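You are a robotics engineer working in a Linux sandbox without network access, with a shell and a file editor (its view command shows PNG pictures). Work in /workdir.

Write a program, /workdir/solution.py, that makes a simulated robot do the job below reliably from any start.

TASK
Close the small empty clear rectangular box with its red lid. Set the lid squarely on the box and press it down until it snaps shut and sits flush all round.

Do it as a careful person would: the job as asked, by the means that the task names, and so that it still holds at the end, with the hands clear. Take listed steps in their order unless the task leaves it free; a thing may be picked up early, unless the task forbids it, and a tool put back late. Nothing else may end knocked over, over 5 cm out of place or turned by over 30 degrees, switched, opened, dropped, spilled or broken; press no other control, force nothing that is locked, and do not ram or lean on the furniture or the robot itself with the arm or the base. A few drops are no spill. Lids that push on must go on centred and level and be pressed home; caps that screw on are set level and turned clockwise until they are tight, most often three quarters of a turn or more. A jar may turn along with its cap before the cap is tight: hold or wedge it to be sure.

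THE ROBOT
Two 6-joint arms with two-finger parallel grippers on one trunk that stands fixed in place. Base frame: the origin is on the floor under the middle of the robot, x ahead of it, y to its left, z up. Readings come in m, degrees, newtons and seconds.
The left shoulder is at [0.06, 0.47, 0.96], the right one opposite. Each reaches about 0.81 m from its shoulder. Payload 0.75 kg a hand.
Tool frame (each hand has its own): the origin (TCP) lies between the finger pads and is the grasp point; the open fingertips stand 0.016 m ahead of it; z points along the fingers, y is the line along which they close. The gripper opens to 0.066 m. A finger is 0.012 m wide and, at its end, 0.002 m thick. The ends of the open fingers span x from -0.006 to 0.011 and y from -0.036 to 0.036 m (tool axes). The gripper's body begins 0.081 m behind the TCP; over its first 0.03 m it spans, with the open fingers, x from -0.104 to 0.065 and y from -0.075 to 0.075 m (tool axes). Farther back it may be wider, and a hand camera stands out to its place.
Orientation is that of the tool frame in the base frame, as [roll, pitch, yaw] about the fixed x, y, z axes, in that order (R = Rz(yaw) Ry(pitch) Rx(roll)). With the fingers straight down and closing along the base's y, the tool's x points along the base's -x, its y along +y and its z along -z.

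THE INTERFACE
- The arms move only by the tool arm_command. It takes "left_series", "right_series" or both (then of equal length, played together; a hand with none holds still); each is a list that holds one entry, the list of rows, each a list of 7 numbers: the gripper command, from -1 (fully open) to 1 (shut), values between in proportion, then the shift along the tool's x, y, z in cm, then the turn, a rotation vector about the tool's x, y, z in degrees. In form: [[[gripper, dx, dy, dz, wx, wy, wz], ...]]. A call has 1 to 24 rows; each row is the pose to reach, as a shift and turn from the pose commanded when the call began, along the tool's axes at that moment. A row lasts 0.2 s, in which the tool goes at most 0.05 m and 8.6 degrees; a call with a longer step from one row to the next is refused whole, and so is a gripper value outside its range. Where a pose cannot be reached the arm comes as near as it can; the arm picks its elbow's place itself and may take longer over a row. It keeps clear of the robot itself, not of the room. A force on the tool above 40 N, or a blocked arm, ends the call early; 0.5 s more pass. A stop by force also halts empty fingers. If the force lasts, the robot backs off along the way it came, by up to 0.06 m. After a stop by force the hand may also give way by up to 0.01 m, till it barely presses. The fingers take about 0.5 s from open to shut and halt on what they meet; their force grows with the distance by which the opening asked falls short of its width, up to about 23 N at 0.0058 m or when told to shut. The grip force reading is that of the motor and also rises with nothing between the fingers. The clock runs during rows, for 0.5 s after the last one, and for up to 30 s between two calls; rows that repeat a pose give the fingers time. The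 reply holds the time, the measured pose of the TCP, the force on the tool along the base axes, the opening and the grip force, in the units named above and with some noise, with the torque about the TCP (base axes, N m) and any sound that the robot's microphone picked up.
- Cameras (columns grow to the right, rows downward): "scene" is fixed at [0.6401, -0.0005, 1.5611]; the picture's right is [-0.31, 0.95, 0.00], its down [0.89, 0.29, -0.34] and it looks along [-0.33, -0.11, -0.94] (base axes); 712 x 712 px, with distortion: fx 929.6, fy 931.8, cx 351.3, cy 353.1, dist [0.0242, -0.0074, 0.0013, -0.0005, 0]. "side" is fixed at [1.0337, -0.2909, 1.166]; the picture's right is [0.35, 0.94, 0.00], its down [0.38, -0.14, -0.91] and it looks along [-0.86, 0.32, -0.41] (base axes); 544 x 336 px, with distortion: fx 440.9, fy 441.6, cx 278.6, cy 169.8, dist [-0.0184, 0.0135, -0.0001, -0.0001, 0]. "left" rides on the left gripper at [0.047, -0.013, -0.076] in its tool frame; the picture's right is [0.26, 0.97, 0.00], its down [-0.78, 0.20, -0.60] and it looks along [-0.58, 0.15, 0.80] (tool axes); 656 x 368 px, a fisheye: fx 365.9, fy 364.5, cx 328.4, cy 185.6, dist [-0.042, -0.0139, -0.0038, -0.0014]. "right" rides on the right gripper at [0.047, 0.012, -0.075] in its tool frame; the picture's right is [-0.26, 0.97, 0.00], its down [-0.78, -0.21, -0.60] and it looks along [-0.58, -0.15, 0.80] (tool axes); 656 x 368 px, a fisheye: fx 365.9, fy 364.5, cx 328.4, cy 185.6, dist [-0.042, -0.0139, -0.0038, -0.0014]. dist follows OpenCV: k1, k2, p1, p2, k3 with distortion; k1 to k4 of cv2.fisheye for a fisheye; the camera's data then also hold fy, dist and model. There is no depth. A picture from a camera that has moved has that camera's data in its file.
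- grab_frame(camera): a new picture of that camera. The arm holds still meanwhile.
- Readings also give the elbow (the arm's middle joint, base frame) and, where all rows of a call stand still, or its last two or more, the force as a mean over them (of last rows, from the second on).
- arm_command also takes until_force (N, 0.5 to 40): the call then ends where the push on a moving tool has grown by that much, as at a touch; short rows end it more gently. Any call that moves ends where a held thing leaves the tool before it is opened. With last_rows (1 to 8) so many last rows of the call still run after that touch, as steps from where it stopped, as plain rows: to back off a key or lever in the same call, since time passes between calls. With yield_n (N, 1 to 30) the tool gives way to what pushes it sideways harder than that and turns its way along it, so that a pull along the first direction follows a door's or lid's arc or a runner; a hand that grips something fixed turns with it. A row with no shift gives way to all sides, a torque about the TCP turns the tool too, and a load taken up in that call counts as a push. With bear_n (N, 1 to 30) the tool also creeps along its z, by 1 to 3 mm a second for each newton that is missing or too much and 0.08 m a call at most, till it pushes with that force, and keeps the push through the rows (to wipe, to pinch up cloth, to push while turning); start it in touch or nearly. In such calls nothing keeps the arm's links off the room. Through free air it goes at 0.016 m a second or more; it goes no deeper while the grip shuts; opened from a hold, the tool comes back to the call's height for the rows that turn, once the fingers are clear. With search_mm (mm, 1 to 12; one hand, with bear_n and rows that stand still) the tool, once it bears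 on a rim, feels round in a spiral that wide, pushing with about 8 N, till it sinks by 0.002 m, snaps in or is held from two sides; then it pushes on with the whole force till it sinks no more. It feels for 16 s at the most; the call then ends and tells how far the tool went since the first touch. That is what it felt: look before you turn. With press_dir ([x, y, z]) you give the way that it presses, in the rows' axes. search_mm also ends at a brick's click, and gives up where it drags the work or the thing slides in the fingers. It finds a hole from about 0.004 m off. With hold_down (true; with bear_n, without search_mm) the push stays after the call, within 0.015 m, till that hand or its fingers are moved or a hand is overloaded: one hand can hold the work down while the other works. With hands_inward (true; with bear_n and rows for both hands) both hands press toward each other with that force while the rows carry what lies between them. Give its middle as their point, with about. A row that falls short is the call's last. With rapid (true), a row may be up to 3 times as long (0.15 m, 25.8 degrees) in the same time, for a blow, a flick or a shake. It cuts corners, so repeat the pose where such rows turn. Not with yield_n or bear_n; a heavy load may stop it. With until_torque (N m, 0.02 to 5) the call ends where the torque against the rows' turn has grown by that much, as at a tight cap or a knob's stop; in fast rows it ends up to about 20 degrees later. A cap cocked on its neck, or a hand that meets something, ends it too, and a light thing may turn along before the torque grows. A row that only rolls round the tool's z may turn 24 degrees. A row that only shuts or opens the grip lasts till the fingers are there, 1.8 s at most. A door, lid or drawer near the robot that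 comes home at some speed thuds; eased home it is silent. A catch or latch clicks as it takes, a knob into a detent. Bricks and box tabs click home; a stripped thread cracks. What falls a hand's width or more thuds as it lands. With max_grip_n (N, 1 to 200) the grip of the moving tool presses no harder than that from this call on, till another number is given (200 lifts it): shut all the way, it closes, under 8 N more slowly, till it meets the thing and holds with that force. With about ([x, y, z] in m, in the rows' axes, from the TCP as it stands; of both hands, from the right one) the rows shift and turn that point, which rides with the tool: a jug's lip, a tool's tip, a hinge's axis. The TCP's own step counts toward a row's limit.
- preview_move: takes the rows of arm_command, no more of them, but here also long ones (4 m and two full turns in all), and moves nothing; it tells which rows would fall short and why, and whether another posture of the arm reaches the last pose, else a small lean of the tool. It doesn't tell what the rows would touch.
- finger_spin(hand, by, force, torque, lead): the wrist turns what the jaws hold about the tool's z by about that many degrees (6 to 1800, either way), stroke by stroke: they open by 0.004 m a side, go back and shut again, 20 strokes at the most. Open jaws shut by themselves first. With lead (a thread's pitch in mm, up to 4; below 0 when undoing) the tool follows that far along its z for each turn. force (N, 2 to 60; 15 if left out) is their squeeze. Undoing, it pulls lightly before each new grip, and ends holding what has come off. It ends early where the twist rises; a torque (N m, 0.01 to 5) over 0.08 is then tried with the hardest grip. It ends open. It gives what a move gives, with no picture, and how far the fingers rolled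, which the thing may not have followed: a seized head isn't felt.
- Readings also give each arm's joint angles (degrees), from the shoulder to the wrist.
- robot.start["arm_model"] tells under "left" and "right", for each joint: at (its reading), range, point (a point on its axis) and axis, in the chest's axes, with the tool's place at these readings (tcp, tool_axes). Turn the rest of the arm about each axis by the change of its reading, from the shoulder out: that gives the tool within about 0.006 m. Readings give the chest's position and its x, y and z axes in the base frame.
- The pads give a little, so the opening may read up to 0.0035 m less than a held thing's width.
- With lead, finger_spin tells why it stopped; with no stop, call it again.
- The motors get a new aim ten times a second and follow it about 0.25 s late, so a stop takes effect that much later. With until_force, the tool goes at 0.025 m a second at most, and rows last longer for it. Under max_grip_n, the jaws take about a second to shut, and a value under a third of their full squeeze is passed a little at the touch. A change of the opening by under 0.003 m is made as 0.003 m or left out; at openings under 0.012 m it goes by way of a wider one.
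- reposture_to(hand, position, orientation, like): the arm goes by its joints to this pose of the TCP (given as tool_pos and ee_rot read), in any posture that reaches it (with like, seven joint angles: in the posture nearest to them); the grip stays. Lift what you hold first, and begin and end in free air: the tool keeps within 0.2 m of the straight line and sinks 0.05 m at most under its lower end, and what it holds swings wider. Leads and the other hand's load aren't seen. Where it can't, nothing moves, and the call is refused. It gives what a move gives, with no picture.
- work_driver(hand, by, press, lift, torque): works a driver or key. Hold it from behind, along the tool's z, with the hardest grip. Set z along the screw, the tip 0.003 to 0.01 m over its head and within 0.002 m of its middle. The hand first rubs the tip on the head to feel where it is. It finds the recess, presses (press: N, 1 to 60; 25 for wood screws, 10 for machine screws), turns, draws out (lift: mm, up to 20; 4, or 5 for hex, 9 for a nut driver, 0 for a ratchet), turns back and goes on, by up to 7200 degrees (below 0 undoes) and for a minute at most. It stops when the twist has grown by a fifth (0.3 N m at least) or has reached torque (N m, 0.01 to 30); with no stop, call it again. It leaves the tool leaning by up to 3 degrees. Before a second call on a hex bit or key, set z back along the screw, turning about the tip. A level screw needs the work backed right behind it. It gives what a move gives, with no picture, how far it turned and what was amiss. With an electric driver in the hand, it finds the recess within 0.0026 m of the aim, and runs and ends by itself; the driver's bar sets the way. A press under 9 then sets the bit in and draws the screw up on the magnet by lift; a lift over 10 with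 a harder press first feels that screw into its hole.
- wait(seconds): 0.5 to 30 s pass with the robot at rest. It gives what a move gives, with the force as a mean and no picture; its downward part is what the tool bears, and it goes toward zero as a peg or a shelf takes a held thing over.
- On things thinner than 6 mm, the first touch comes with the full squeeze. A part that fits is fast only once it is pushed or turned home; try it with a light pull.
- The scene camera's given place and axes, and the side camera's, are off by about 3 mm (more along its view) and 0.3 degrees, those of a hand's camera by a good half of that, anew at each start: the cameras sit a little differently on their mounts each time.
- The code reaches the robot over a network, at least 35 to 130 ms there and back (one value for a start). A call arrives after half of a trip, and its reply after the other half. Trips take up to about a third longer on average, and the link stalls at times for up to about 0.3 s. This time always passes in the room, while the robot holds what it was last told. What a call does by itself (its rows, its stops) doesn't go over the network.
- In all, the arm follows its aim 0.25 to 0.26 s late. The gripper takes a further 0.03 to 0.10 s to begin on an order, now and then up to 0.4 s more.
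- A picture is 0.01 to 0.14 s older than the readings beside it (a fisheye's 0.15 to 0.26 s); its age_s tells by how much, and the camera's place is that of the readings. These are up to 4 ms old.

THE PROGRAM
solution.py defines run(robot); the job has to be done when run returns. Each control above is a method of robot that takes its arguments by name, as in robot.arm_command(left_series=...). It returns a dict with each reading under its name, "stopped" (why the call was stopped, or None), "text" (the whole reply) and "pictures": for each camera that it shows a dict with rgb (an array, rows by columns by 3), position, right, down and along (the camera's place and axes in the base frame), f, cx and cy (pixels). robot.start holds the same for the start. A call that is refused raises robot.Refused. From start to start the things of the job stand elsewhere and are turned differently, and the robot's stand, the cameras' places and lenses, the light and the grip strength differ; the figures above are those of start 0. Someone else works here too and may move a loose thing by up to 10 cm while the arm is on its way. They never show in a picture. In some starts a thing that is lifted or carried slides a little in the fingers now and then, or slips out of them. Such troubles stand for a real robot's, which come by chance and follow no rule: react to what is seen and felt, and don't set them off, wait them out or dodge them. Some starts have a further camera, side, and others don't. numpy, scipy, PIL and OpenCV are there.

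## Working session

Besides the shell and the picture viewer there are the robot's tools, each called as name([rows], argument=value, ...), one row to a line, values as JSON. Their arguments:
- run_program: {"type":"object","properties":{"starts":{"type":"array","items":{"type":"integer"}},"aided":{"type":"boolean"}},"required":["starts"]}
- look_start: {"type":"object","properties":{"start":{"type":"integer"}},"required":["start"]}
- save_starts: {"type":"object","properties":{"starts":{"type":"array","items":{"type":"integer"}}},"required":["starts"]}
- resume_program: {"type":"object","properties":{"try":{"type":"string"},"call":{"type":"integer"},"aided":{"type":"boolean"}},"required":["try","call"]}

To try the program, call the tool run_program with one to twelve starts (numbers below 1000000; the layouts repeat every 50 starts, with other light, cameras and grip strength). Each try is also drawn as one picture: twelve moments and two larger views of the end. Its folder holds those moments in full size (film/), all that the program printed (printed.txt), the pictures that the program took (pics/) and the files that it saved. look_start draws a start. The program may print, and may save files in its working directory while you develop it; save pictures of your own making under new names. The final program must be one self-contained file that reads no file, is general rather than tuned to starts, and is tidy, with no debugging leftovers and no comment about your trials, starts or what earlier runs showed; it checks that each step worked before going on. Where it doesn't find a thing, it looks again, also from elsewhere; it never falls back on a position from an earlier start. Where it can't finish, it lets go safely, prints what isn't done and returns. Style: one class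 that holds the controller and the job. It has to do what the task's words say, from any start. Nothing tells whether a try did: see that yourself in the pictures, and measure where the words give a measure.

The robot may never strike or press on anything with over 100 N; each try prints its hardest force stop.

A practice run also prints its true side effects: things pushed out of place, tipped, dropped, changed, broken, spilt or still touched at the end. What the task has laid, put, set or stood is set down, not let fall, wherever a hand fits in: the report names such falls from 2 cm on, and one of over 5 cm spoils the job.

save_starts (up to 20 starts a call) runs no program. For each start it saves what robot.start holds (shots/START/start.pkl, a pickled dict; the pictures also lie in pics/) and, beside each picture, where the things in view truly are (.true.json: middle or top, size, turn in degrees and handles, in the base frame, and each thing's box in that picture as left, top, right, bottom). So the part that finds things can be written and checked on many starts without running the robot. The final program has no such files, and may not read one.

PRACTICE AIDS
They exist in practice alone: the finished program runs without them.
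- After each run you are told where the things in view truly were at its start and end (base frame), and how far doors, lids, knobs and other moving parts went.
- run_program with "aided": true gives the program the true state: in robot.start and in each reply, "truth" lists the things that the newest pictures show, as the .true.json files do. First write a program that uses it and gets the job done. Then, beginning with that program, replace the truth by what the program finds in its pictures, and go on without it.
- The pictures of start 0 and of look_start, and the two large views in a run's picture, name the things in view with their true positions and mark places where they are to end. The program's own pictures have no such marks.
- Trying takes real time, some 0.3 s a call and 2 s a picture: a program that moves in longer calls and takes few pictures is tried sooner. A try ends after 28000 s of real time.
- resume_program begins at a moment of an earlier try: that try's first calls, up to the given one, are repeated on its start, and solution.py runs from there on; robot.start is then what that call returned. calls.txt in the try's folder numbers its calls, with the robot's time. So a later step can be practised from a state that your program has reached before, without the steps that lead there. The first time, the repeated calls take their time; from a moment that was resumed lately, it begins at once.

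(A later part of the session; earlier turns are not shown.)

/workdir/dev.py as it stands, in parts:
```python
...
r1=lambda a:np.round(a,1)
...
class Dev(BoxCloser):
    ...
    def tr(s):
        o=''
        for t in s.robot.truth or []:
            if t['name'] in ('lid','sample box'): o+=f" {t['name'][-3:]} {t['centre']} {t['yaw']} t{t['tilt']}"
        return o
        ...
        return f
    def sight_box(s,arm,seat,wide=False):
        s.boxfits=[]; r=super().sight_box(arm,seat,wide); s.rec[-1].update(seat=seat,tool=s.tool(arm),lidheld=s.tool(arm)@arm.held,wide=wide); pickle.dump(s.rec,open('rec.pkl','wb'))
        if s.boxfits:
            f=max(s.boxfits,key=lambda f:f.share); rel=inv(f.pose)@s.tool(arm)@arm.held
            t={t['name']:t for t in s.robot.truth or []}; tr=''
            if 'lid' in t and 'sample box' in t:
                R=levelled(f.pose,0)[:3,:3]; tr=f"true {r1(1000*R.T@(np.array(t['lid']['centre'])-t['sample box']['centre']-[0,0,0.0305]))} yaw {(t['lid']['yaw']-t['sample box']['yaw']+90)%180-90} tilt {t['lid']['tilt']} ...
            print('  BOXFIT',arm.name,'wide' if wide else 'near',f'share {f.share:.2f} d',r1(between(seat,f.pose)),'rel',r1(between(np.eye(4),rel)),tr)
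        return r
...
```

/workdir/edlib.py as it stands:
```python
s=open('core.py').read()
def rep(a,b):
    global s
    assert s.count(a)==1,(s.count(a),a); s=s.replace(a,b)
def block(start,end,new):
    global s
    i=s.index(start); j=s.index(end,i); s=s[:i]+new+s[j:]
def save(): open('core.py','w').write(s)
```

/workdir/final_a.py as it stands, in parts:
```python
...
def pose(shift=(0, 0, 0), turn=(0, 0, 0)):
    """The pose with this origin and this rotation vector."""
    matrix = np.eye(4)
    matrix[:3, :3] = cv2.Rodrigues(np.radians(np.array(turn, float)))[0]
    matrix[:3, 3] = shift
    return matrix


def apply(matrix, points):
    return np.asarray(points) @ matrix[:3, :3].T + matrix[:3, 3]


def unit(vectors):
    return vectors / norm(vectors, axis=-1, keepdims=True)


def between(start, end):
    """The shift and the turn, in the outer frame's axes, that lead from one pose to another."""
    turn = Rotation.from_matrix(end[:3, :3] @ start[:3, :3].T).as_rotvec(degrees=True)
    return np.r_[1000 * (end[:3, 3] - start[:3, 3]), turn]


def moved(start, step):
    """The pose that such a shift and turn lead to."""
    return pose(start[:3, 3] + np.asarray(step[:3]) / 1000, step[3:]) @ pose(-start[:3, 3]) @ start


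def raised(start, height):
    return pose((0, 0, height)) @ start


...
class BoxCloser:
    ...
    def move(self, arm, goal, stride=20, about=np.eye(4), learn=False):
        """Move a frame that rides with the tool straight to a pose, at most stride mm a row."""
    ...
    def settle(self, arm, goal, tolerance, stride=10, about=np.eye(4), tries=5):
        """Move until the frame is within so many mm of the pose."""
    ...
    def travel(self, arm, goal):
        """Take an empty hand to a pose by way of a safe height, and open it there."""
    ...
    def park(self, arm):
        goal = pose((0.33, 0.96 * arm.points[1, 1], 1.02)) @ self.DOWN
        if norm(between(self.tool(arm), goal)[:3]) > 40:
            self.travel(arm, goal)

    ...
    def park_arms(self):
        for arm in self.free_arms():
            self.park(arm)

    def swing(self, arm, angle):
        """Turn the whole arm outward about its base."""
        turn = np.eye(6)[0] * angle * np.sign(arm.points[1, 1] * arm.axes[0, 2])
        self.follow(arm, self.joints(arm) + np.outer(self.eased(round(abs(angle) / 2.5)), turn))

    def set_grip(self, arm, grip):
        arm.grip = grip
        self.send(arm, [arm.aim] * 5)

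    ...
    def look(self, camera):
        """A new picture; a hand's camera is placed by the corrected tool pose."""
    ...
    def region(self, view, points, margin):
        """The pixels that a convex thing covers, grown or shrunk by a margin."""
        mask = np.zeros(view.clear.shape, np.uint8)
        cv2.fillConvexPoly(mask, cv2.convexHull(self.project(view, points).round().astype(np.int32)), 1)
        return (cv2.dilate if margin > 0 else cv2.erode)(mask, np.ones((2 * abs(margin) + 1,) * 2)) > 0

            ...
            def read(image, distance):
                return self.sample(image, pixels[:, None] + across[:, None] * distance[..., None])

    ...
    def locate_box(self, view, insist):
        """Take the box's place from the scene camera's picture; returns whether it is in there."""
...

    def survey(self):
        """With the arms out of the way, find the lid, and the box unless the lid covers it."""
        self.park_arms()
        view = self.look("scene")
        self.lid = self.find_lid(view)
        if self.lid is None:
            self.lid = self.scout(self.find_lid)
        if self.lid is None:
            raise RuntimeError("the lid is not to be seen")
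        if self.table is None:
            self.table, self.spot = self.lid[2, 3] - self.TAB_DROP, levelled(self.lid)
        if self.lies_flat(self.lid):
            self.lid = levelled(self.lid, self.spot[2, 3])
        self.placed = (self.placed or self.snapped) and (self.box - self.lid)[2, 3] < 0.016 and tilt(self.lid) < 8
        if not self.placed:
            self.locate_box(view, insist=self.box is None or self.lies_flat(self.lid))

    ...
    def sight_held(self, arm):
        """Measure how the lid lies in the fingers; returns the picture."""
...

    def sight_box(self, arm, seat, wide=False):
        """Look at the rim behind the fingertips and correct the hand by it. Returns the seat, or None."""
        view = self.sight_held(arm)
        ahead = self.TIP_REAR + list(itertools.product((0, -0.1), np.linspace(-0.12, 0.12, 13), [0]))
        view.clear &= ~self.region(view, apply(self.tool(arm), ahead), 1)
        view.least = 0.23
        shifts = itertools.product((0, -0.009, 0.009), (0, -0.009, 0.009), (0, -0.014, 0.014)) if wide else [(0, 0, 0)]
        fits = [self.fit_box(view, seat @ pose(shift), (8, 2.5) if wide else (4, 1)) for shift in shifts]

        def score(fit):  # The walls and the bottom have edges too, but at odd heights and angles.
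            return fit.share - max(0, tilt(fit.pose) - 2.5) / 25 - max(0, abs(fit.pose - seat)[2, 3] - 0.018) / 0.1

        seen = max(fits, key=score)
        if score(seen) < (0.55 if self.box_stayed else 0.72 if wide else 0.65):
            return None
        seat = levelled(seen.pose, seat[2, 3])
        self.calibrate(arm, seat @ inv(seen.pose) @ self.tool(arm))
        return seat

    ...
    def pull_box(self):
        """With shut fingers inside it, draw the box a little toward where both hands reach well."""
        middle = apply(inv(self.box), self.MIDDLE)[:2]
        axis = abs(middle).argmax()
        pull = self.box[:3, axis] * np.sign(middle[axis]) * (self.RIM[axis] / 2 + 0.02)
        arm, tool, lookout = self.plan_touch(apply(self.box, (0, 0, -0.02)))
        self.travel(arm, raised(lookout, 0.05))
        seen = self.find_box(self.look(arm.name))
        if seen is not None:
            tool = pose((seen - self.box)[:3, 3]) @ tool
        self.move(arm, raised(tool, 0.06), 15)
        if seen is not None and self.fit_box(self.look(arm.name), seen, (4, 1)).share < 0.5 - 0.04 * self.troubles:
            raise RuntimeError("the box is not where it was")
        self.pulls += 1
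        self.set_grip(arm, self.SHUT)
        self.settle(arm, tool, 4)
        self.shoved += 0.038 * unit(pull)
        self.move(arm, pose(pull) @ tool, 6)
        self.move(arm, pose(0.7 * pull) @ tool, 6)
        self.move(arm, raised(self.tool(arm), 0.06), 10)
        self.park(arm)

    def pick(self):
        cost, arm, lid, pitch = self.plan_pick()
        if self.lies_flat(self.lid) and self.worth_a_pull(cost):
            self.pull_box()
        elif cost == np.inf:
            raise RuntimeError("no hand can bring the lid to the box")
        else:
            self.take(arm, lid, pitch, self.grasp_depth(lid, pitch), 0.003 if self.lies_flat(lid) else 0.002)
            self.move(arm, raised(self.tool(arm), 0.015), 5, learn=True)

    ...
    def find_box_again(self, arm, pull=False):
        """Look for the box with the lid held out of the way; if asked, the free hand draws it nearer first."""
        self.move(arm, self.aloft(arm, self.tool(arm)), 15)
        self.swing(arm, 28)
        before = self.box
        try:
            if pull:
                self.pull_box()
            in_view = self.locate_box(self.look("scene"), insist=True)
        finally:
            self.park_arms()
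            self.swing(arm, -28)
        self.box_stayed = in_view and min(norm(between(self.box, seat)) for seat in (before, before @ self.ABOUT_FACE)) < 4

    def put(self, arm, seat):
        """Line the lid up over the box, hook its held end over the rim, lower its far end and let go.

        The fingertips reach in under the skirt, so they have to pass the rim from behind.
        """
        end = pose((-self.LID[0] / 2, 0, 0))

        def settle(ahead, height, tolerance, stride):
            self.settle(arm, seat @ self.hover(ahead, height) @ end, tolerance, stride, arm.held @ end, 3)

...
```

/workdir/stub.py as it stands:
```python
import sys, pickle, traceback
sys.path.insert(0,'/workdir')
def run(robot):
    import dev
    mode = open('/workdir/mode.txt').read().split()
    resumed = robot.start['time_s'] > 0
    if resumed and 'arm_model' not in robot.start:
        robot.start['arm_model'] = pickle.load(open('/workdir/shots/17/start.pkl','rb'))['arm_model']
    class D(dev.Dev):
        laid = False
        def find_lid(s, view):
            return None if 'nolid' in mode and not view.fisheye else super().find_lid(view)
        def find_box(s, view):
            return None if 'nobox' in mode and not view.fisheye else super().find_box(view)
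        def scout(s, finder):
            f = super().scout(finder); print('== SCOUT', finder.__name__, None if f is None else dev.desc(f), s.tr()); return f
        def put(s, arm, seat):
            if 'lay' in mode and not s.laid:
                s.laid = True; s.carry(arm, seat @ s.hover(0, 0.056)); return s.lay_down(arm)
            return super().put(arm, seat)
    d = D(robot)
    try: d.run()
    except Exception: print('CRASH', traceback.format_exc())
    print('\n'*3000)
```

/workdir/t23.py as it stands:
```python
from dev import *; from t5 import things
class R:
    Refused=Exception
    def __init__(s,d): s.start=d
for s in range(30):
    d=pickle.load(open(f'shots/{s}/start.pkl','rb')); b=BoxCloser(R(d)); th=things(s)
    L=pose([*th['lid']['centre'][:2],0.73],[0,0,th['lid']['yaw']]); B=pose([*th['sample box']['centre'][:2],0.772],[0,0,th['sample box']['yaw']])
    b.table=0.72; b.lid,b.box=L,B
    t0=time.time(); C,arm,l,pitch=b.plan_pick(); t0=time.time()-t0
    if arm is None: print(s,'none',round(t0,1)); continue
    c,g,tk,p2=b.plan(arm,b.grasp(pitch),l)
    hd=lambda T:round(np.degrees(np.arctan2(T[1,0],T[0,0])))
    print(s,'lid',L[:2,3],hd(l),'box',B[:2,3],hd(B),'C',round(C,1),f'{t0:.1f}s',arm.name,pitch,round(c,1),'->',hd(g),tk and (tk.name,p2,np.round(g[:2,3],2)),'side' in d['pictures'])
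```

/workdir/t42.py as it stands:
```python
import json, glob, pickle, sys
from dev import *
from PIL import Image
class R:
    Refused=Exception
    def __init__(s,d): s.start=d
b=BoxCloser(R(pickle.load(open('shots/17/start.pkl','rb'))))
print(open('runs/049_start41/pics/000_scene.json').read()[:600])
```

resume_program(try="049_start41", call=13, aided=true)

```text
start 41: the program ran to its end; ended at 27 s after 0 calls; force stops 0; side effects: none; picture: runs/060_start41/film.png
truly, at the start (base frame, m): sample box middle [0.588, 0.098, 0.75], turned -134.0 degrees; cord lock middle [0.36, 0.75, 0.73], turned -125.0 degrees; plastic dish middle [0.399, 0.724, 0.739], turned -135.0 degrees; cord lock middle [0.383, 0.755, 0.73], turned 15.0 degrees; burred cord lock middle [0.373, 0.673, 0.73], turned -50.0 degrees; cord lock without plunger middle [0.399, 0.741, 0.73], turned -95.0 degrees; cord lock middle [0.397, 0.781, 0.73], turned 65.0 degrees; burred cord lock middle [0.423, 0.72, 0.73], turned -87.0 degrees; cord lock middle [0.422, 0.756, 0.73], turned -165.0 degrees; burred cord lock middle [0.444, 0.76, 0.73], turned -105.0 degrees; cord lock middle [0.45, 0.697, 0.73], turned -53.0 degrees; cord lock middle [0.453, 0.745, 0.73], turned -145.0 degrees; cord lock middle [0.456, 0.712, 0.73], turned -173.0 degrees; cord lock middle [0.456, 0.728, 0.73], turned 5.0 degrees; lid middle [0.53, -0.177, 0.738], turned -135.0 degrees; table label middle [0.594, 0.852, 0.72], turned -106.0 degrees
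truly, at the end (base frame, m): sample box middle [0.582, 0.1, 0.75], turned -133.0 degrees; kitchen scale middle [0.75, 0.021, 0.729], turned -45.0 degrees; kitchen scale tare button middle [0.728, -0.078, 0.739], slid to -0.0 (shut 0.0, open 0.002); lid middle [0.53, -0.177, 0.738], turned -135.0 degrees; metal scoop middle [0.856, 0.24, 0.741], turned -131.0 degrees; sanding block middle [0.824, -0.117, 0.735], turned -133.0 degrees; storage box middle [0.494, 0.416, 0.788], turned -129.0 degrees; marker pen middle [0.93, -0.039, 0.729], turned -55.0 degrees; rubber stamp middle [0.863, -0.191, 0.759], turned -135.0 degrees; test drawcord middle [0.988, 0.101, 0.721]; test drawcord middle [1.009, 0.08, 0.721]
truly, parts that move: kitchen scale tare button slides from 0 (shut) to 2 (open) mm: -0 at the start, -0 to -0 on the way, -0 at the end
PROBE sample box [0.582, 0.1, 0.75] yaw -133.0 tilt 0
PROBE lid [0.53, -0.177, 0.738] yaw -135.0 tilt 0
PROBE left [0.58, 0.0987, 0.7598] [-6.2, 2.8, -6.1]
PROBE right [0.3276, -0.4523, 1.0214] [5.0, 0.9, -0.6]
```

resume_program(try="049_start41", call=19, aided=true)

```text
start 41: the program ran to its end; ended at 42 s after 0 calls; force stops 0; side effects: none; picture: runs/061_start41/film.png
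truly, at the start (base frame, m): sample box middle [0.588, 0.098, 0.75], turned -134.0 degrees; cord lock middle [0.36, 0.75, 0.73], turned -125.0 degrees; plastic dish middle [0.399, 0.724, 0.739], turned -135.0 degrees; cord lock middle [0.383, 0.755, 0.73], turned 15.0 degrees; burred cord lock middle [0.373, 0.673, 0.73], turned -50.0 degrees; cord lock without plunger middle [0.399, 0.741, 0.73], turned -95.0 degrees; cord lock middle [0.397, 0.781, 0.73], turned 65.0 degrees; burred cord lock middle [0.423, 0.72, 0.73], turned -87.0 degrees; cord lock middle [0.422, 0.756, 0.73], turned -165.0 degrees; burred cord lock middle [0.444, 0.76, 0.73], turned -105.0 degrees; cord lock middle [0.45, 0.697, 0.73], turned -53.0 degrees; cord lock middle [0.453, 0.745, 0.73], turned -145.0 degrees; cord lock middle [0.456, 0.712, 0.73], turned -173.0 degrees; cord lock middle [0.456, 0.728, 0.73], turned 5.0 degrees; lid middle [0.53, -0.177, 0.738], turned -135.0 degrees; table label middle [0.594, 0.852, 0.72], turned -106.0 degrees
truly, at the end (base frame, m): sample box middle [0.534, 0.058, 0.75], turned -128.0 degrees; storage box middle [0.494, 0.416, 0.788], turned -129.0 degrees; burred cord lock middle [0.373, 0.673, 0.73], turned -50.0 degrees; cord lock middle [0.45, 0.697, 0.73], turned -53.0 degrees; plastic dish middle [0.399, 0.724, 0.739], turned -135.0 degrees; burred cord lock middle [0.423, 0.72, 0.73], turned -87.0 degrees; cord lock middle [0.456, 0.712, 0.73], turned -173.0 degrees; cord lock without plunger middle [0.399, 0.741, 0.73], turned -95.0 degrees; cord lock middle [0.36, 0.75, 0.73], turned -125.0 degrees; cord lock middle [0.456, 0.728, 0.73], turned 5.0 degrees; cord lock middle [0.383, 0.755, 0.73], turned 15.0 degrees; cord lock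 middle [0.453, 0.745, 0.73], turned -145.0 degrees; cord lock middle [0.422, 0.756, 0.73], turned -165.0 degrees; lid middle [0.53, -0.177, 0.738], turned -135.0 degrees; burred cord lock middle [0.444, 0.76, 0.73], turned -105.0 degrees
truly, parts that move: kitchen scale tare button slides from 0 (shut) to 2 (open) mm: -0 at the start, -0 to -0 on the way, -0 at the end
PROBE sample box [0.534, 0.058, 0.75] yaw -128.0 tilt 0
PROBE lid [0.53, -0.177, 0.738] yaw -135.0 tilt 0
PROBE left [0.3297, 0.4456, 1.0263] [12.9, -3.0, 0.4]
PROBE right [0.3275, -0.4523, 1.0221] [3.3, 0.7, -0.8]
```

resume_program(try="049_start41", call=37, aided=true)

```text
start 41: the program ran to its end; ended at 66 s after 0 calls; force stops 0; side effects: sample box/cap is still touched; picture: runs/062_start41/film.png
truly, at the start (base frame, m): sample box middle [0.588, 0.098, 0.75], turned -134.0 degrees; cord lock middle [0.36, 0.75, 0.73], turned -125.0 degrees; plastic dish middle [0.399, 0.724, 0.739], turned -135.0 degrees; cord lock middle [0.383, 0.755, 0.73], turned 15.0 degrees; burred cord lock middle [0.373, 0.673, 0.73], turned -50.0 degrees; cord lock without plunger middle [0.399, 0.741, 0.73], turned -95.0 degrees; cord lock middle [0.397, 0.781, 0.73], turned 65.0 degrees; burred cord lock middle [0.423, 0.72, 0.73], turned -87.0 degrees; cord lock middle [0.422, 0.756, 0.73], turned -165.0 degrees; burred cord lock middle [0.444, 0.76, 0.73], turned -105.0 degrees; cord lock middle [0.45, 0.697, 0.73], turned -53.0 degrees; cord lock middle [0.453, 0.745, 0.73], turned -145.0 degrees; cord lock middle [0.456, 0.712, 0.73], turned -173.0 degrees; cord lock middle [0.456, 0.728, 0.73], turned 5.0 degrees; lid middle [0.53, -0.177, 0.738], turned -135.0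 degrees; table label middle [0.594, 0.852, 0.72], turned -106.0 degrees
truly, at the end (base frame, m): sample box middle [0.534, 0.058, 0.75], turned -128.0 degrees; lid middle [0.535, -0.174, 0.753], turned -135.0 degrees; kitchen scale tare button middle [0.728, -0.078, 0.739], slid to -0.0 (shut 0.0, open 0.002); storage box middle [0.494, 0.416, 0.788], turned -129.0 degrees; sanding block middle [0.824, -0.117, 0.735], turned -133.0 degrees; burred cord lock middle [0.373, 0.673, 0.73], turned -50.0 degrees; kitchen scale middle [0.75, 0.021, 0.729], turned -45.0 degrees; cord lock middle [0.45, 0.697, 0.73], turned -53.0 degrees; plastic dish middle [0.399, 0.724, 0.739], turned -135.0 degrees; burred cord lock middle [0.423, 0.72, 0.73], turned -87.0 degrees; cord lock middle [0.456, 0.712, 0.73], turned -173.0 degrees; cord lock without plunger middle [0.399, 0.741, 0.73], turned -95.0 degrees; cord lock middle [0.36, 0.75, 0.73], turned -125.0 degrees; cord lock middle [0.456, 0.728, 0.73], turned 5.0 degrees; cord lock middle [0.383, 0.755, 0.73], turned 15.0 degrees; cord lock middle [0.453, 0.745, 0.73], turned -145.0 degrees
truly, parts that move: kitchen scale tare button slides from 0 (shut) to 2 (open) mm: -0 at the start, -0 to -0 on the way, -0 at the end
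PROBE sample box [0.534, 0.058, 0.75] yaw -128.0 tilt 0
PROBE lid [0.535, -0.174, 0.753] yaw -135.0 tilt 0
PROBE left [0.3273, 0.4464, 1.0262] [5.4, -1.0, -0.9]
PROBE right [0.4754, -0.2405, 0.7574] [12.6, 5.9, -11.6]
```

resume_program(try="049_start41", call=95, aided=true)

```text
start 41: the program ran to its end; ended at 164 s after 0 calls; force stops 0; side effects: none; picture: runs/063_start41/film.png
truly, at the start (base frame, m): sample box middle [0.588, 0.098, 0.75], turned -134.0 degrees; cord lock middle [0.36, 0.75, 0.73], turned -125.0 degrees; plastic dish middle [0.399, 0.724, 0.739], turned -135.0 degrees; cord lock middle [0.383, 0.755, 0.73], turned 15.0 degrees; burred cord lock middle [0.373, 0.673, 0.73], turned -50.0 degrees; cord lock without plunger middle [0.399, 0.741, 0.73], turned -95.0 degrees; cord lock middle [0.397, 0.781, 0.73], turned 65.0 degrees; burred cord lock middle [0.423, 0.72, 0.73], turned -87.0 degrees; cord lock middle [0.422, 0.756, 0.73], turned -165.0 degrees; burred cord lock middle [0.444, 0.76, 0.73], turned -105.0 degrees; cord lock middle [0.45, 0.697, 0.73], turned -53.0 degrees; cord lock middle [0.453, 0.745, 0.73], turned -145.0 degrees; cord lock middle [0.456, 0.712, 0.73], turned -173.0 degrees; cord lock middle [0.456, 0.728, 0.73], turned 5.0 degrees; lid middle [0.53, -0.177, 0.738], turned -135.0 degrees; table label middle [0.594, 0.852, 0.72], turned -106.0 degrees
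truly, at the end (base frame, m): sample box middle [0.541, 0.066, 0.75], turned -130.0 degrees; storage box middle [0.494, 0.416, 0.788], turned -129.0 degrees; lid middle [0.532, -0.177, 0.738], turned -123.0 degrees; kitchen scale middle [0.75, 0.021, 0.729], turned -45.0 degrees; kitchen scale tare button middle [0.728, -0.078, 0.739], slid to -0.0 (shut 0.0, open 0.002); metal scoop middle [0.856, 0.24, 0.741], turned -131.0 degrees
truly, parts that move: kitchen scale tare button slides from 0 (shut) to 2 (open) mm: -0 at the start, -0 to -0 on the way, -0 at the end
PROBE sample box [0.541, 0.066, 0.75] yaw -130.0 tilt 0
PROBE lid [0.532, -0.177, 0.738] yaw -123.0 tilt 0
PROBE left [0.4653, 0.1241, 0.8648] [1.4, -2.8, 6.0]
PROBE right [0.3238, -0.4475, 1.0312] [10.3, 0.9, 1.0]
```

```bash
cd /workdir && cp final_a.py solution.py && cmp solution.py runs/049_start41/solution.py && echo restored
```

```text
restored
```

View /workdir/runs/049_start41/pics/008_left.png

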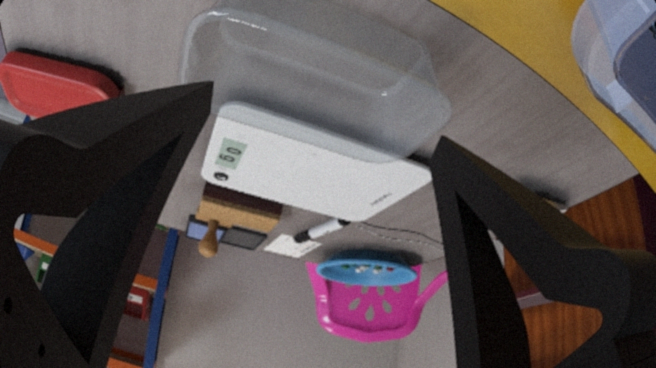

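save_starts(starts=[30,31,32,33,34,35,36,37,38,39,40,41,42,43,44,45,46,47,48,49])

```text
shots/30: start.pkl, pics/000_scene.true.json, pics/000_right.true.json, pics/000_left.true.json, pics/000_side.true.json
shots/31: start.pkl, pics/000_scene.true.json, pics/000_right.true.json, pics/000_left.true.json, pics/000_side.true.json
shots/32: start.pkl, pics/000_scene.true.json, pics/000_right.true.json, pics/000_left.true.json, pics/000_side.true.json
shots/33: start.pkl, pics/000_scene.true.json, pics/000_right.true.json, pics/000_left.true.json, pics/000_side.true.json
shots/34: start.pkl, pics/000_scene.true.json, pics/000_right.true.json, pics/000_left.true.json, pics/000_side.true.json
shots/35: start.pkl, pics/000_scene.true.json, pics/000_right.true.json, pics/000_left.true.json, pics/000_side.true.json
shots/36: start.pkl, pics/000_scene.true.json, pics/000_right.true.json, pics/000_left.true.json, pics/000_side.true.json
shots/37: start.pkl, pics/000_scene.true.json, pics/000_right.true.json, pics/000_left.true.json, pics/000_side.true.json
shots/38: start.pkl, pics/000_scene.true.json, pics/000_right.true.json, pics/000_left.true.json, pics/000_side.true.json
shots/39: start.pkl, pics/000_scene.true.json, pics/000_right.true.json, pics/000_left.true.json, pics/000_side.true.json
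shots/40: start.pkl, pics/000_scene.true.json, pics/000_right.true.json, pics/000_left.true.json, pics/000_side.true.json
shots/41: start.pkl, pics/000_scene.true.json, pics/000_right.true.json, pics/000_left.true.json, pics/000_side.true.json
shots/42: start.pkl, pics/000_scene.true.json, pics/000_right.true.json, pics/000_left.true.json, pics/000_side.true.json
shots/43: start.pkl, pics/000_scene.true.json, pics/000_right.true.json, pics/000_left.true.json, pics/000_side.true.json
shots/44: start.pkl, pics/000_scene.true.json, pics/000_right.true.json, pics/000_left.true.json, pics/000_side.true.json
shots/45: start.pkl, pics/000_scene.true.json, pics/000_right.true.json, pics/000_left.true.json, pics/000_side.true.json
shots/46: start.pkl, pics/000_scene.true.json, pics/000_right.true.json, pics/000_left.true.json, pics/000_side.true.json
shots/47: start.pkl, pics/000_scene.true.json, pics/000_right.true.json, pics/000_left.true.json, pics/000_side.true.json
shots/48: start.pkl, pics/000_scene.true.json, pics/000_right.true.json, pics/000_left.true.json, pics/000_side.true.json
shots/49: start.pkl, pics/000_scene.true.json, pics/000_right.true.json, pics/000_left.true.json, pics/000_side.true.json
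```

```bash
cd /workdir && sed 's/range(30)/range(30,50)/' t23.py > t43.py && python t43.py 2>&1 | cut -c1-170; grep -oE 'box \[[^]]*\] [-0-9.]+ t[0-9]+' runs/033_start364/printed.txt | uniq | sed -n '1,4p;$p'; awk '{printf "%s:%s:%s ",$1,$2,substr($4,1,1)}' runs/049_start43/calls.txt | cut -c1-400
```

```text
30 lid [ 0.53  -0.177] 45 box [ 0.447 -0.011] 162 C 1.9 1.2s right 18 1.3 -> -18 None True
31 lid [ 0.495 -0.141] 45 box [0.379 0.079] -123 C 1.1 0.4s right 18 0.3 -> 57 None True
32 lid [ 0.53  -0.177] 45 box [0.359 0.017] -30 C 5.2 5.9s right 18 4.7 -> 100 ('left', 22, array([0.45, 0.  ])) True
33 lid [ 0.495 -0.141] 45 box [0.348 0.082] -127 C 1.1 0.9s right 18 0.3 -> 53 None True
34 lid [ 0.53  -0.177] 45 box [0.427 0.013] -145 C 0.8 0.4s right 18 0.2 -> 35 None True
35 lid [ 0.53  -0.177] 45 box [ 0.449 -0.037] -160 C 0.9 0.8s right 18 0.3 -> 20 None True
36 lid [ 0.45 -0.1 ] 0 box [0.438 0.098] -111 C 0.3 0.1s right 22 0.2 -> 69 None True
37 lid [ 0.53  -0.177] 45 box [0.431 0.13 ] 148 C 7.1 7.3s right 18 6.5 -> 100 ('left', 22, array([0.45, 0.  ])) True
38 lid [ 0.53  -0.177] 45 box [0.41 0.1 ] -135 C 0.6 0.4s right 18 0.1 -> 45 None True
39 lid [ 0.566 -0.141] 45 box [0.456 0.076] 47 C 0.2 0.1s right 22 0.2 -> 47 None True
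40 lid [ 0.53  -0.106] 45 box [0.537 0.15 ] -160 C 4.2 2.7s right 18 3.7 -> 80 ('left', 22, array([0.45, 0.  ])) True
41 none 1.8
42 lid [ 0.601 -0.177] 45 box [0.432 0.043] 54 C 0.7 1.3s right 18 0.2 -> 54 None True
43 lid [ 0.53  -0.177] 45 box [0.605 0.139] 7 C 4.2 2.7s right 18 3.6 -> 80 ('left', 22, array([0.45, 0.  ])) True
44 lid [ 0.53  -0.106] 45 box [0.513 0.106] -114 C 4.2 1.3s right 26 2.2 -> 66 None True
45 lid [ 0.53  -0.177] 45 box [0.376 0.011] 159 C 3.0 1.5s right 18 2.5 -> -21 None True
46 lid [ 0.53  -0.106] 45 box [0.442 0.037] -128 C 0.7 1.6s right 18 0.2 -> 52 None True
47 lid [ 0.566 -0.141] 45 box [0.489 0.043] 11 C 0.5 0.1s right 22 0.5 -> 11 None True
48 lid [ 0.53  -0.177] 45 box [ 0.455 -0.016] 50 C 1.6 0.9s right 18 1.1 -> 50 None True
49 lid [ 0.46  -0.177] 45 box [0.272 0.072] -47 C 2.6 0.4s right 14 0.6 -> 133 None True
box [0.336, 0.082, 0.75] -13.0 t0
box [0.343, 0.029, 0.75] -12.0 t0
box [0.349, 0.018, 0.75] -13.0 t0
box [0.389, 0.014, 0.75] -18.0 t0
box [0.403, 0.015, 0.75] -16.0 t0
1:3.2:a 2:6.6:a 3:6.6:g 4:13.3:a 5:15.6:a 6:15.7:g 7:17.7:a 8:17.7:g 9:19.5:a 10:21.1:a 11:22.5:a 12:22.5:g 13:24.1:a 14:25.5:a 15:27.1:a 16:28.8:a 17:30.4:a 18:32.1:a 19:32.2:g 20:34.2:a 21:34.3:g 22:37.8:a 23:37.8:g 24:40.4:a 25:40.5:g 26:43.1:a 27:43.2:g 28:43.3:g 29:44.8:a 30:46.2:a 31:47.6:a 32:48.9:a 33:53.3:a 34:54.7:a 35:54.7:g 36:56.7:a 37:58.3:a 38:59.6:a 39:59.7:g 40:61.5:a 41:63.0:a 42
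```

```bash
cd /workdir && cp final_a.py core.py && cat > e3.py <<'E'
from edlib import *
rep('''    def survey(self):''','''    def check_box(self):
        """Find the box anew and note whether it has stayed in its place; returns its shift."""
        before = self.box
        in_view = self.locate_box(self.look("scene"), insist=True)
        self.box_stayed = in_view and min(norm(between(self.box, seat)) for seat in (before, before @ self.ABOUT_FACE)) < 4
        return (self.box - before)[:3, 3]

    def survey(self):''')
block('''    def sight_box(self, arm, seat, wide=False):''','''        view.least = 0.23''','''    def sight_box(self, arm, seat, wide=False):
        """Look at the rim and correct the hand by it. Returns the seat, or None."""
        if arm is self.holder:  # The lid hides all that is ahead of the fingertips.
            view = self.sight_held(arm)
            ahead = self.TIP_REAR + list(itertools.product((0, -0.1), np.linspace(-0.12, 0.12, 13), [0]))
            view.clear &= ~self.region(view, apply(self.tool(arm), ahead), 1)
        else:
            view = self.look(arm.name)
''')
block('''        self.travel(arm, raised(lookout, 0.05))''','''    def pick(self):''','''        self.travel(arm, moved(lookout, 0.4 * between(tool, lookout)))
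        seat = self.box
        for first in (True, False):
            seen = self.sight_box(arm, seat, wide=first)
            if seen is not None:
                tool, seat = seen @ inv(seat) @ tool, seen
            elif not self.box_stayed:
                self.park(arm)
                self.check_box()
                raise RuntimeError("the rim was not seen below the hand")
            if first:
                self.move(arm, raised(tool, 0.06), 15)
        self.pulls += 1
        self.set_grip(arm, self.SHUT)
        self.settle(arm, tool, 4, tries=3)
        self.move(arm, pose(pull) @ tool, 6)
        self.move(arm, pose(0.7 * pull) @ tool, 6)
        self.move(arm, raised(self.tool(arm), 0.06), 10)
        self.park(arm)
        self.shoved += np.clip(self.check_box() @ unit(pull), 0, 0.07) * unit(pull)

''')
block('''        before = self.box
        try:
            if pull:''','''    def put(self''','''        try:
            if pull:
                self.pull_box()
            else:
                self.check_box()
        finally:
            self.park_arms()
            self.swing(arm, -28)

''')
save()
E
python e3.py && python - <<'E'
s=open('/workdir/dev.py').read()
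old=s[s.index("    def sight_box(s,"):s.index("        if s.boxfits:")]
new='''    def check_box(s):
        r=super().check_box(); print('  CHECK',r1(1000*r),s.box_stayed,s.tr()); return r
    def sight_box(s,arm,seat,wide=False):
        s.boxfits=[]; r=super().sight_box(arm,seat,wide)
        if arm.held is None:
            f=max(s.boxfits,key=lambda f:f.share); print('  PULLFIT',wide,r is not None,round(f.share,2),r1(between(seat,f.pose)),None if r is None else r1(between(seat,r)),s.tr()); return r
        s.rec[-1].update(seat=seat,tool=s.tool(arm),lidheld=s.tool(arm)@arm.held,wide=wide); pickle.dump(s.rec,open('rec.pkl','wb'))
'''
open('/workdir/dev.py','w').write(s.replace(old,new))
E
cp stub.py solution.py; cat mode.txt; sed -n '/def sight_box/,/# ---- The job/p;/def pull_box/,/def pick/p;/def find_box_again/,/def put/p' core.py
```

```text
normal
    def sight_box(self, arm, seat, wide=False):
        """Look at the rim and correct the hand by it. Returns the seat, or None."""
        if arm is self.holder:  # The lid hides all that is ahead of the fingertips.
            view = self.sight_held(arm)
            ahead = self.TIP_REAR + list(itertools.product((0, -0.1), np.linspace(-0.12, 0.12, 13), [0]))
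            view.clear &= ~self.region(view, apply(self.tool(arm), ahead), 1)
        else:
            view = self.look(arm.name)
        view.least = 0.23
        shifts = itertools.product((0, -0.009, 0.009), (0, -0.009, 0.009), (0, -0.014, 0.014)) if wide else [(0, 0, 0)]
        fits = [self.fit_box(view, seat @ pose(shift), (8, 2.5) if wide else (4, 1)) for shift in shifts]

        def score(fit):  # The walls and the bottom have edges too, but at odd heights and angles.
            return fit.share - max(0, tilt(fit.pose) - 2.5) / 25 - max(0, abs(fit.pose - seat)[2, 3] - 0.018) / 0.1

        seen = max(fits, key=score)
        if score(seen) < (0.55 if self.box_stayed else 0.72 if wide else 0.65):
            return None
        seat = levelled(seen.pose, seat[2, 3])
        self.calibrate(arm, seat @ inv(seen.pose) @ self.tool(arm))
        return seat

    # ---- The job ----
    def pull_box(self):
        """With shut fingers inside it, draw the box a little toward where both hands reach well."""
        middle = apply(inv(self.box), self.MIDDLE)[:2]
        axis = abs(middle).argmax()
        pull = self.box[:3, axis] * np.sign(middle[axis]) * (self.RIM[axis] / 2 + 0.02)
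        arm, tool, lookout = self.plan_touch(apply(self.box, (0, 0, -0.02)))
        self.travel(arm, moved(lookout, 0.4 * between(tool, lookout)))
        seat = self.box
        for first in (True, False):
            seen = self.sight_box(arm, seat, wide=first)
            if seen is not None:
                tool, seat = seen @ inv(seat) @ tool, seen
            elif not self.box_stayed:
                self.park(arm)
                self.check_box()
                raise RuntimeError("the rim was not seen below the hand")
            if first:
                self.move(arm, raised(tool, 0.06), 15)
        self.pulls += 1
        self.set_grip(arm, self.SHUT)
        self.settle(arm, tool, 4, tries=3)
        self.move(arm, pose(pull) @ tool, 6)
        self.move(arm, pose(0.7 * pull) @ tool, 6)
        self.move(arm, raised(self.tool(arm), 0.06), 10)
        self.park(arm)
        self.shoved += np.clip(self.check_box() @ unit(pull), 0, 0.07) * unit(pull)

    def pick(self):
    def find_box_again(self, arm, pull=False):
        """Look for the box with the lid held out of the way; if asked, the free hand draws it nearer first."""
        self.move(arm, self.aloft(arm, self.tool(arm)), 15)
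        self.swing(arm, 28)
        try:
            if pull:
                self.pull_box()
            else:
                self.check_box()
        finally:
            self.park_arms()
            self.swing(arm, -28)

    def put(self, arm, seat):
```

run_program(starts=[41,91,141,191,464,664,564,764], aided=true)

```text
start 41: the program ran to its end; ended at 150 s after 85 calls; force stops 0; side effects: none; picture: runs/065_start41/film.png
truly, at the start (base frame, m): sample box middle [0.588, 0.098, 0.75], turned -134.0 degrees; cord lock middle [0.36, 0.75, 0.73], turned -125.0 degrees; plastic dish middle [0.399, 0.724, 0.739], turned -135.0 degrees; cord lock middle [0.383, 0.755, 0.73], turned 15.0 degrees; burred cord lock middle [0.373, 0.673, 0.73], turned -50.0 degrees; cord lock without plunger middle [0.399, 0.741, 0.73], turned -95.0 degrees; cord lock middle [0.397, 0.781, 0.73], turned 65.0 degrees; burred cord lock middle [0.423, 0.72, 0.73], turned -87.0 degrees; cord lock middle [0.422, 0.756, 0.73], turned -165.0 degrees; burred cord lock middle [0.444, 0.76, 0.73], turned -105.0 degrees; cord lock middle [0.45, 0.697, 0.73], turned -53.0 degrees; cord lock middle [0.453, 0.745, 0.73], turned -145.0 degrees; cord lock middle [0.456, 0.712, 0.73], turned -173.0 degrees; cord lock middle [0.456, 0.728, 0.73], turned 5.0 degrees; lid middle [0.53, -0.177, 0.738], turned -135.0 degrees; table label middle [0.594, 0.852, 0.72], turned -106.0 degrees
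truly, at the end (base frame, m): sample box middle [0.576, 0.101, 0.75], turned -126.0 degrees; storage box middle [0.493, 0.416, 0.788], turned -129.0 degrees; burred cord lock middle [0.373, 0.673, 0.73], turned -50.0 degrees; cord lock middle [0.45, 0.697, 0.73], turned -53.0 degrees; plastic dish middle [0.399, 0.724, 0.739], turned -135.0 degrees; burred cord lock middle [0.423, 0.72, 0.73], turned -87.0 degrees; cord lock middle [0.456, 0.712, 0.73], turned -173.0 degrees; cord lock without plunger middle [0.399, 0.741, 0.73], turned -95.0 degrees; cord lock middle [0.36, 0.75, 0.73], turned -125.0 degrees; cord lock middle [0.456, 0.728, 0.73], turned 5.0 degrees; cord lock middle [0.383, 0.755, 0.73], turned 15.0 degrees; cord lock middle [0.453, 0.745, 0.73], turned -145.0 degrees; cord lock middle [0.422, 0.756, 0.73], turned -165.0 degrees; burred cord lock middle [0.444, 0.76, 0.73], turned -105.0 degrees
truly, parts that move: kitchen scale tare button slides from 0 (shut) to 2 (open) mm: -0 at the start, -0 to -0 on the way, -0 at the end

start 91: the program ran to its end; ended at 97 s after 63 calls; force stops 0; side effects: none; picture: runs/065_start91/film.png
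truly, at the start (base frame, m): sample box middle [0.588, 0.098, 0.75], turned -134.0 degrees; cord lock middle [0.36, 0.75, 0.73], turned -125.0 degrees; plastic dish middle [0.399, 0.724, 0.739], turned -135.0 degrees; cord lock middle [0.383, 0.755, 0.73], turned 15.0 degrees; burred cord lock middle [0.372, 0.673, 0.73], turned -50.0 degrees; cord lock without plunger middle [0.398, 0.741, 0.73], turned -95.0 degrees; cord lock middle [0.397, 0.781, 0.73], turned 65.0 degrees; burred cord lock middle [0.423, 0.72, 0.73], turned -87.0 degrees; cord lock middle [0.422, 0.756, 0.73], turned -165.0 degrees; burred cord lock middle [0.444, 0.76, 0.73], turned -105.0 degrees; cord lock middle [0.449, 0.697, 0.73], turned -53.0 degrees; cord lock middle [0.453, 0.745, 0.73], turned -145.0 degrees; cord lock middle [0.456, 0.712, 0.73], turned -173.0 degrees; cord lock middle [0.456, 0.728, 0.73], turned 5.0 degrees; lid middle [0.53, -0.177, 0.738], turned -135.0 degrees; table label middle [0.593, 0.852, 0.72], turned -106.0 degrees
truly, at the end (base frame, m): sample box middle [0.531, 0.031, 0.75], turned -133.0 degrees; storage box middle [0.494, 0.416, 0.788], turned -129.0 degrees; burred cord lock middle [0.372, 0.673, 0.73], turned -50.0 degrees; cord lock middle [0.449, 0.697, 0.73], turned -53.0 degrees; plastic dish middle [0.399, 0.724, 0.739], turned -135.0 degrees; burred cord lock middle [0.423, 0.72, 0.73], turned -87.0 degrees; cord lock middle [0.456, 0.712, 0.73], turned -173.0 degrees; cord lock without plunger middle [0.398, 0.741, 0.73], turned -95.0 degrees; cord lock middle [0.36, 0.75, 0.73], turned -125.0 degrees; cord lock middle [0.456, 0.728, 0.73], turned 5.0 degrees; cord lock middle [0.383, 0.755, 0.73], turned 15.0 degrees; cord lock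 middle [0.453, 0.745, 0.73], turned -145.0 degrees; cord lock middle [0.422, 0.756, 0.73], turned -165.0 degrees; burred cord lock middle [0.444, 0.76, 0.73], turned -105.0 degrees; cord lock middle [0.397, 0.781, 0.73], turned 65.0 degrees
truly, parts that move: kitchen scale tare button slides from 0 (shut) to 2 (open) mm: -0 at the start, -0 to -0 on the way, -0 at the end

start 141: the program ran to its end; ended at 156 s after 88 calls; force stops 0; side effects: none; picture: runs/065_start141/film.png
truly, at the start (base frame, m): sample box middle [0.588, 0.098, 0.75], turned -134.0 degrees; lid middle [0.53, -0.177, 0.738], turned -135.0 degrees; storage box middle [0.493, 0.416, 0.788], turned -129.0 degrees
truly, at the end (base frame, m): sample box middle [0.569, 0.087, 0.75], turned -128.0 degrees; storage box middle [0.493, 0.416, 0.788], turned -129.0 degrees
truly, parts that move: kitchen scale tare button slides from 0 (shut) to 2 (open) mm: -0 at the start, -0 to -0 on the way, -0 at the end

start 191: the program ran to its end; ended at 154 s after 83 calls; force stops 0; side effects: none; picture: runs/065_start191/film.png
truly, at the start (base frame, m): sample box middle [0.588, 0.098, 0.75], turned -134.0 degrees; black cord lock plunger middle [0.356, 0.744, 0.73], slid to -0.0 (shut 0.0, open 0.003); cord lock middle [0.36, 0.75, 0.73], turned -125.0 degrees; plastic dish middle [0.399, 0.724, 0.739], turned -135.0 degrees; cord lock middle [0.383, 0.755, 0.73], turned 15.0 degrees; burred cord lock middle [0.373, 0.673, 0.73], turned -50.0 degrees; cord lock without plunger middle [0.399, 0.741, 0.73], turned -95.0 degrees; cord lock middle [0.397, 0.781, 0.73], turned 65.0 degrees; burred cord lock middle [0.423, 0.72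, 0.73], turned -87.0 degrees; cord lock middle [0.422, 0.756, 0.73], turned -165.0 degrees; burred cord lock middle [0.444, 0.76, 0.73], turned -105.0 degrees; cord lock middle [0.45, 0.697, 0.73], turned -53.0 degrees; cord lock middle [0.453, 0.745, 0.73], turned -145.0 degrees; cord lock middle [0.456, 0.712, 0.73], turned -173.0 degrees; cord lock middle [0.456, 0.728, 0.73], turned 5.0 degrees; table label middle [0.594, 0.852, 0.72], turned -106.0 degrees
truly, at the end (base frame, m): sample box middle [0.556, 0.071, 0.75], turned -128.0 degrees; storage box middle [0.494, 0.416, 0.788], turned -129.0 degrees; plastic dish middle [0.399, 0.724, 0.739], turned -135.0 degrees; cord lock without plunger middle [0.399, 0.741, 0.73], turned -95.0 degrees; cord lock middle [0.36, 0.75, 0.73], turned -125.0 degrees
truly, parts that move: black cord lock plunger slides from 0 (shut) to 3 (open) mm: -0 at the start, -0 to -0 on the way, -0 at the end; kitchen scale tare button slides from 0 (shut) to 2 (open) mm: -0 at the start, -0 to -0 on the way, -0 at the end

start 464: the program ran to its end; ended at 328 s after 188 calls; force stops 0; side effects: none; picture: runs/065_start464/film.png
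truly, at the start (base frame, m): sample box middle [0.336, 0.082, 0.75], turned -13.0 degrees; lid middle [0.35, -0.1, 0.738], turned 180.0 degrees; kitchen scale tare button middle [0.559, -0.17, 0.739], slid to -0.0 (shut 0.0, open 0.002); sanding block middle [0.6, -0.265, 0.735], turned -178.0 degrees; kitchen scale middle [0.645, -0.115, 0.729], turned -90.0 degrees; rubber stamp middle [0.575, -0.345, 0.759], turned 180.0 degrees
truly, at the end (base frame, m): sample box middle [0.36, 0.072, 0.75], turned -12.0 degrees; rubber stamp middle [0.575, -0.345, 0.759], turned 180.0 degrees; ink pad middle [0.605, -0.445, 0.728], turned -90.0 degrees; sanding block middle [0.6, -0.265, 0.735], turned -178.0 degrees
truly, parts that move: kitchen scale tare button slides from 0 (shut) to 2 (open) mm: -0 at the start, -0 to -0 on the way, -0 at the end

start 664: the program ran to its end; ended at 178 s after 101 calls; force stops 0; side effects: none; picture: runs/065_start664/film.png
truly, at the start (base frame, m): sample box middle [0.336, 0.082, 0.75], turned -12.0 degrees; lid middle [0.35, -0.1, 0.738], turned -180.0 degrees; kitchen scale tare button middle [0.559, -0.17, 0.739], slid to -0.0 (shut 0.0, open 0.002); sanding block middle [0.6, -0.265, 0.735], turned -178.0 degrees; kitchen scale middle [0.645, -0.115, 0.729], turned -90.0 degrees; rubber stamp middle [0.575, -0.345, 0.759], turned -180.0 degrees; storage box middle [0.743, 0.345, 0.788], turned -174.0 degrees
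truly, at the end (base frame, m): sample box middle [0.35, 0.074, 0.75], turned -15.0 degrees; rubber stamp middle [0.575, -0.345, 0.759], turned -180.0 degrees; ink pad middle [0.605, -0.445, 0.728], turned -90.0 degrees; sanding block middle [0.6, -0.265, 0.735], turned -178.0 degrees; lid middle [0.35, 0.074, 0.779], turned 165.0 degrees
truly, parts that move: kitchen scale tare button slides from 0 (shut) to 2 (open) mm: -0 at the start, -0 to -0 on the way, -0 at the end

start 564: the program ran to its end; ended at 217 s after 118 calls; force stops 0; side effects: none; picture: runs/065_start564/film.png
truly, at the start (base frame, m): sample box middle [0.336, 0.082, 0.75], turned -13.0 degrees; lid middle [0.35, -0.1, 0.738], turned 180.0 degrees; kitchen scale tare button middle [0.559, -0.17, 0.739], slid to -0.0 (shut 0.0, open 0.002); sanding block middle [0.6, -0.265, 0.735], turned -178.0 degrees; rubber stamp middle [0.575, -0.345, 0.759], turned 180.0 degrees; kitchen scale middle [0.645, -0.115, 0.729], turned -90.0 degrees; ink pad middle [0.605, -0.445, 0.728], turned -90.0 degrees
truly, at the end (base frame, m): sample box middle [0.357, 0.07, 0.75], turned -13.0 degrees; rubber stamp middle [0.575, -0.345, 0.759], turned 180.0 degrees; ink pad middle [0.605, -0.445, 0.728], turned -90.0 degrees; sanding block middle [0.6, -0.265, 0.735], turned -178.0 degrees
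truly, parts that move: kitchen scale tare button slides from 0 (shut) to 2 (open) mm: -0 at the start, -0 to -0 on the way, -0 at the end

start 764: the program ran to its end; ended at 173 s after 97 calls; force stops 0; side effects: none; picture: runs/065_start764/film.png
truly, at the start (base frame, m): sample box middle [0.336, 0.082, 0.75], turned -13.0 degrees; lid middle [0.35, -0.1, 0.738], turned 180.0 degrees; kitchen scale tare button middle [0.559, -0.17, 0.739], slid to -0.0 (shut 0.0, open 0.002); sanding block middle [0.6, -0.265, 0.735], turned -178.0 degrees; rubber stamp middle [0.575, -0.345, 0.759], turned 180.0 degrees; kitchen scale middle [0.645, -0.115, 0.729], turned -90.0 degrees; ink pad middle [0.605, -0.445, 0.728], turned -90.0 degrees; marker pen middle [0.73, -0.285, 0.729], turned -100.0 degrees; storage box middle [0.743, 0.345, 0.788], turned -174.0 degrees
truly, at the end (base frame, m): sample box middle [0.358, 0.074, 0.75], turned -17.0 degrees; rubber stamp middle [0.575, -0.345, 0.759], turned 180.0 degrees; ink pad middle [0.605, -0.445, 0.728], turned -90.0 degrees; sanding block middle [0.6, -0.265, 0.735], turned -178.0 degrees; lid middle [0.358, 0.074, 0.779], turned 163.0 degrees
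truly, parts that move: kitchen scale tare button slides from 0 (shut) to 2 (open) mm: -0 at the start, -0 to -0 on the way, -0 at the end
```

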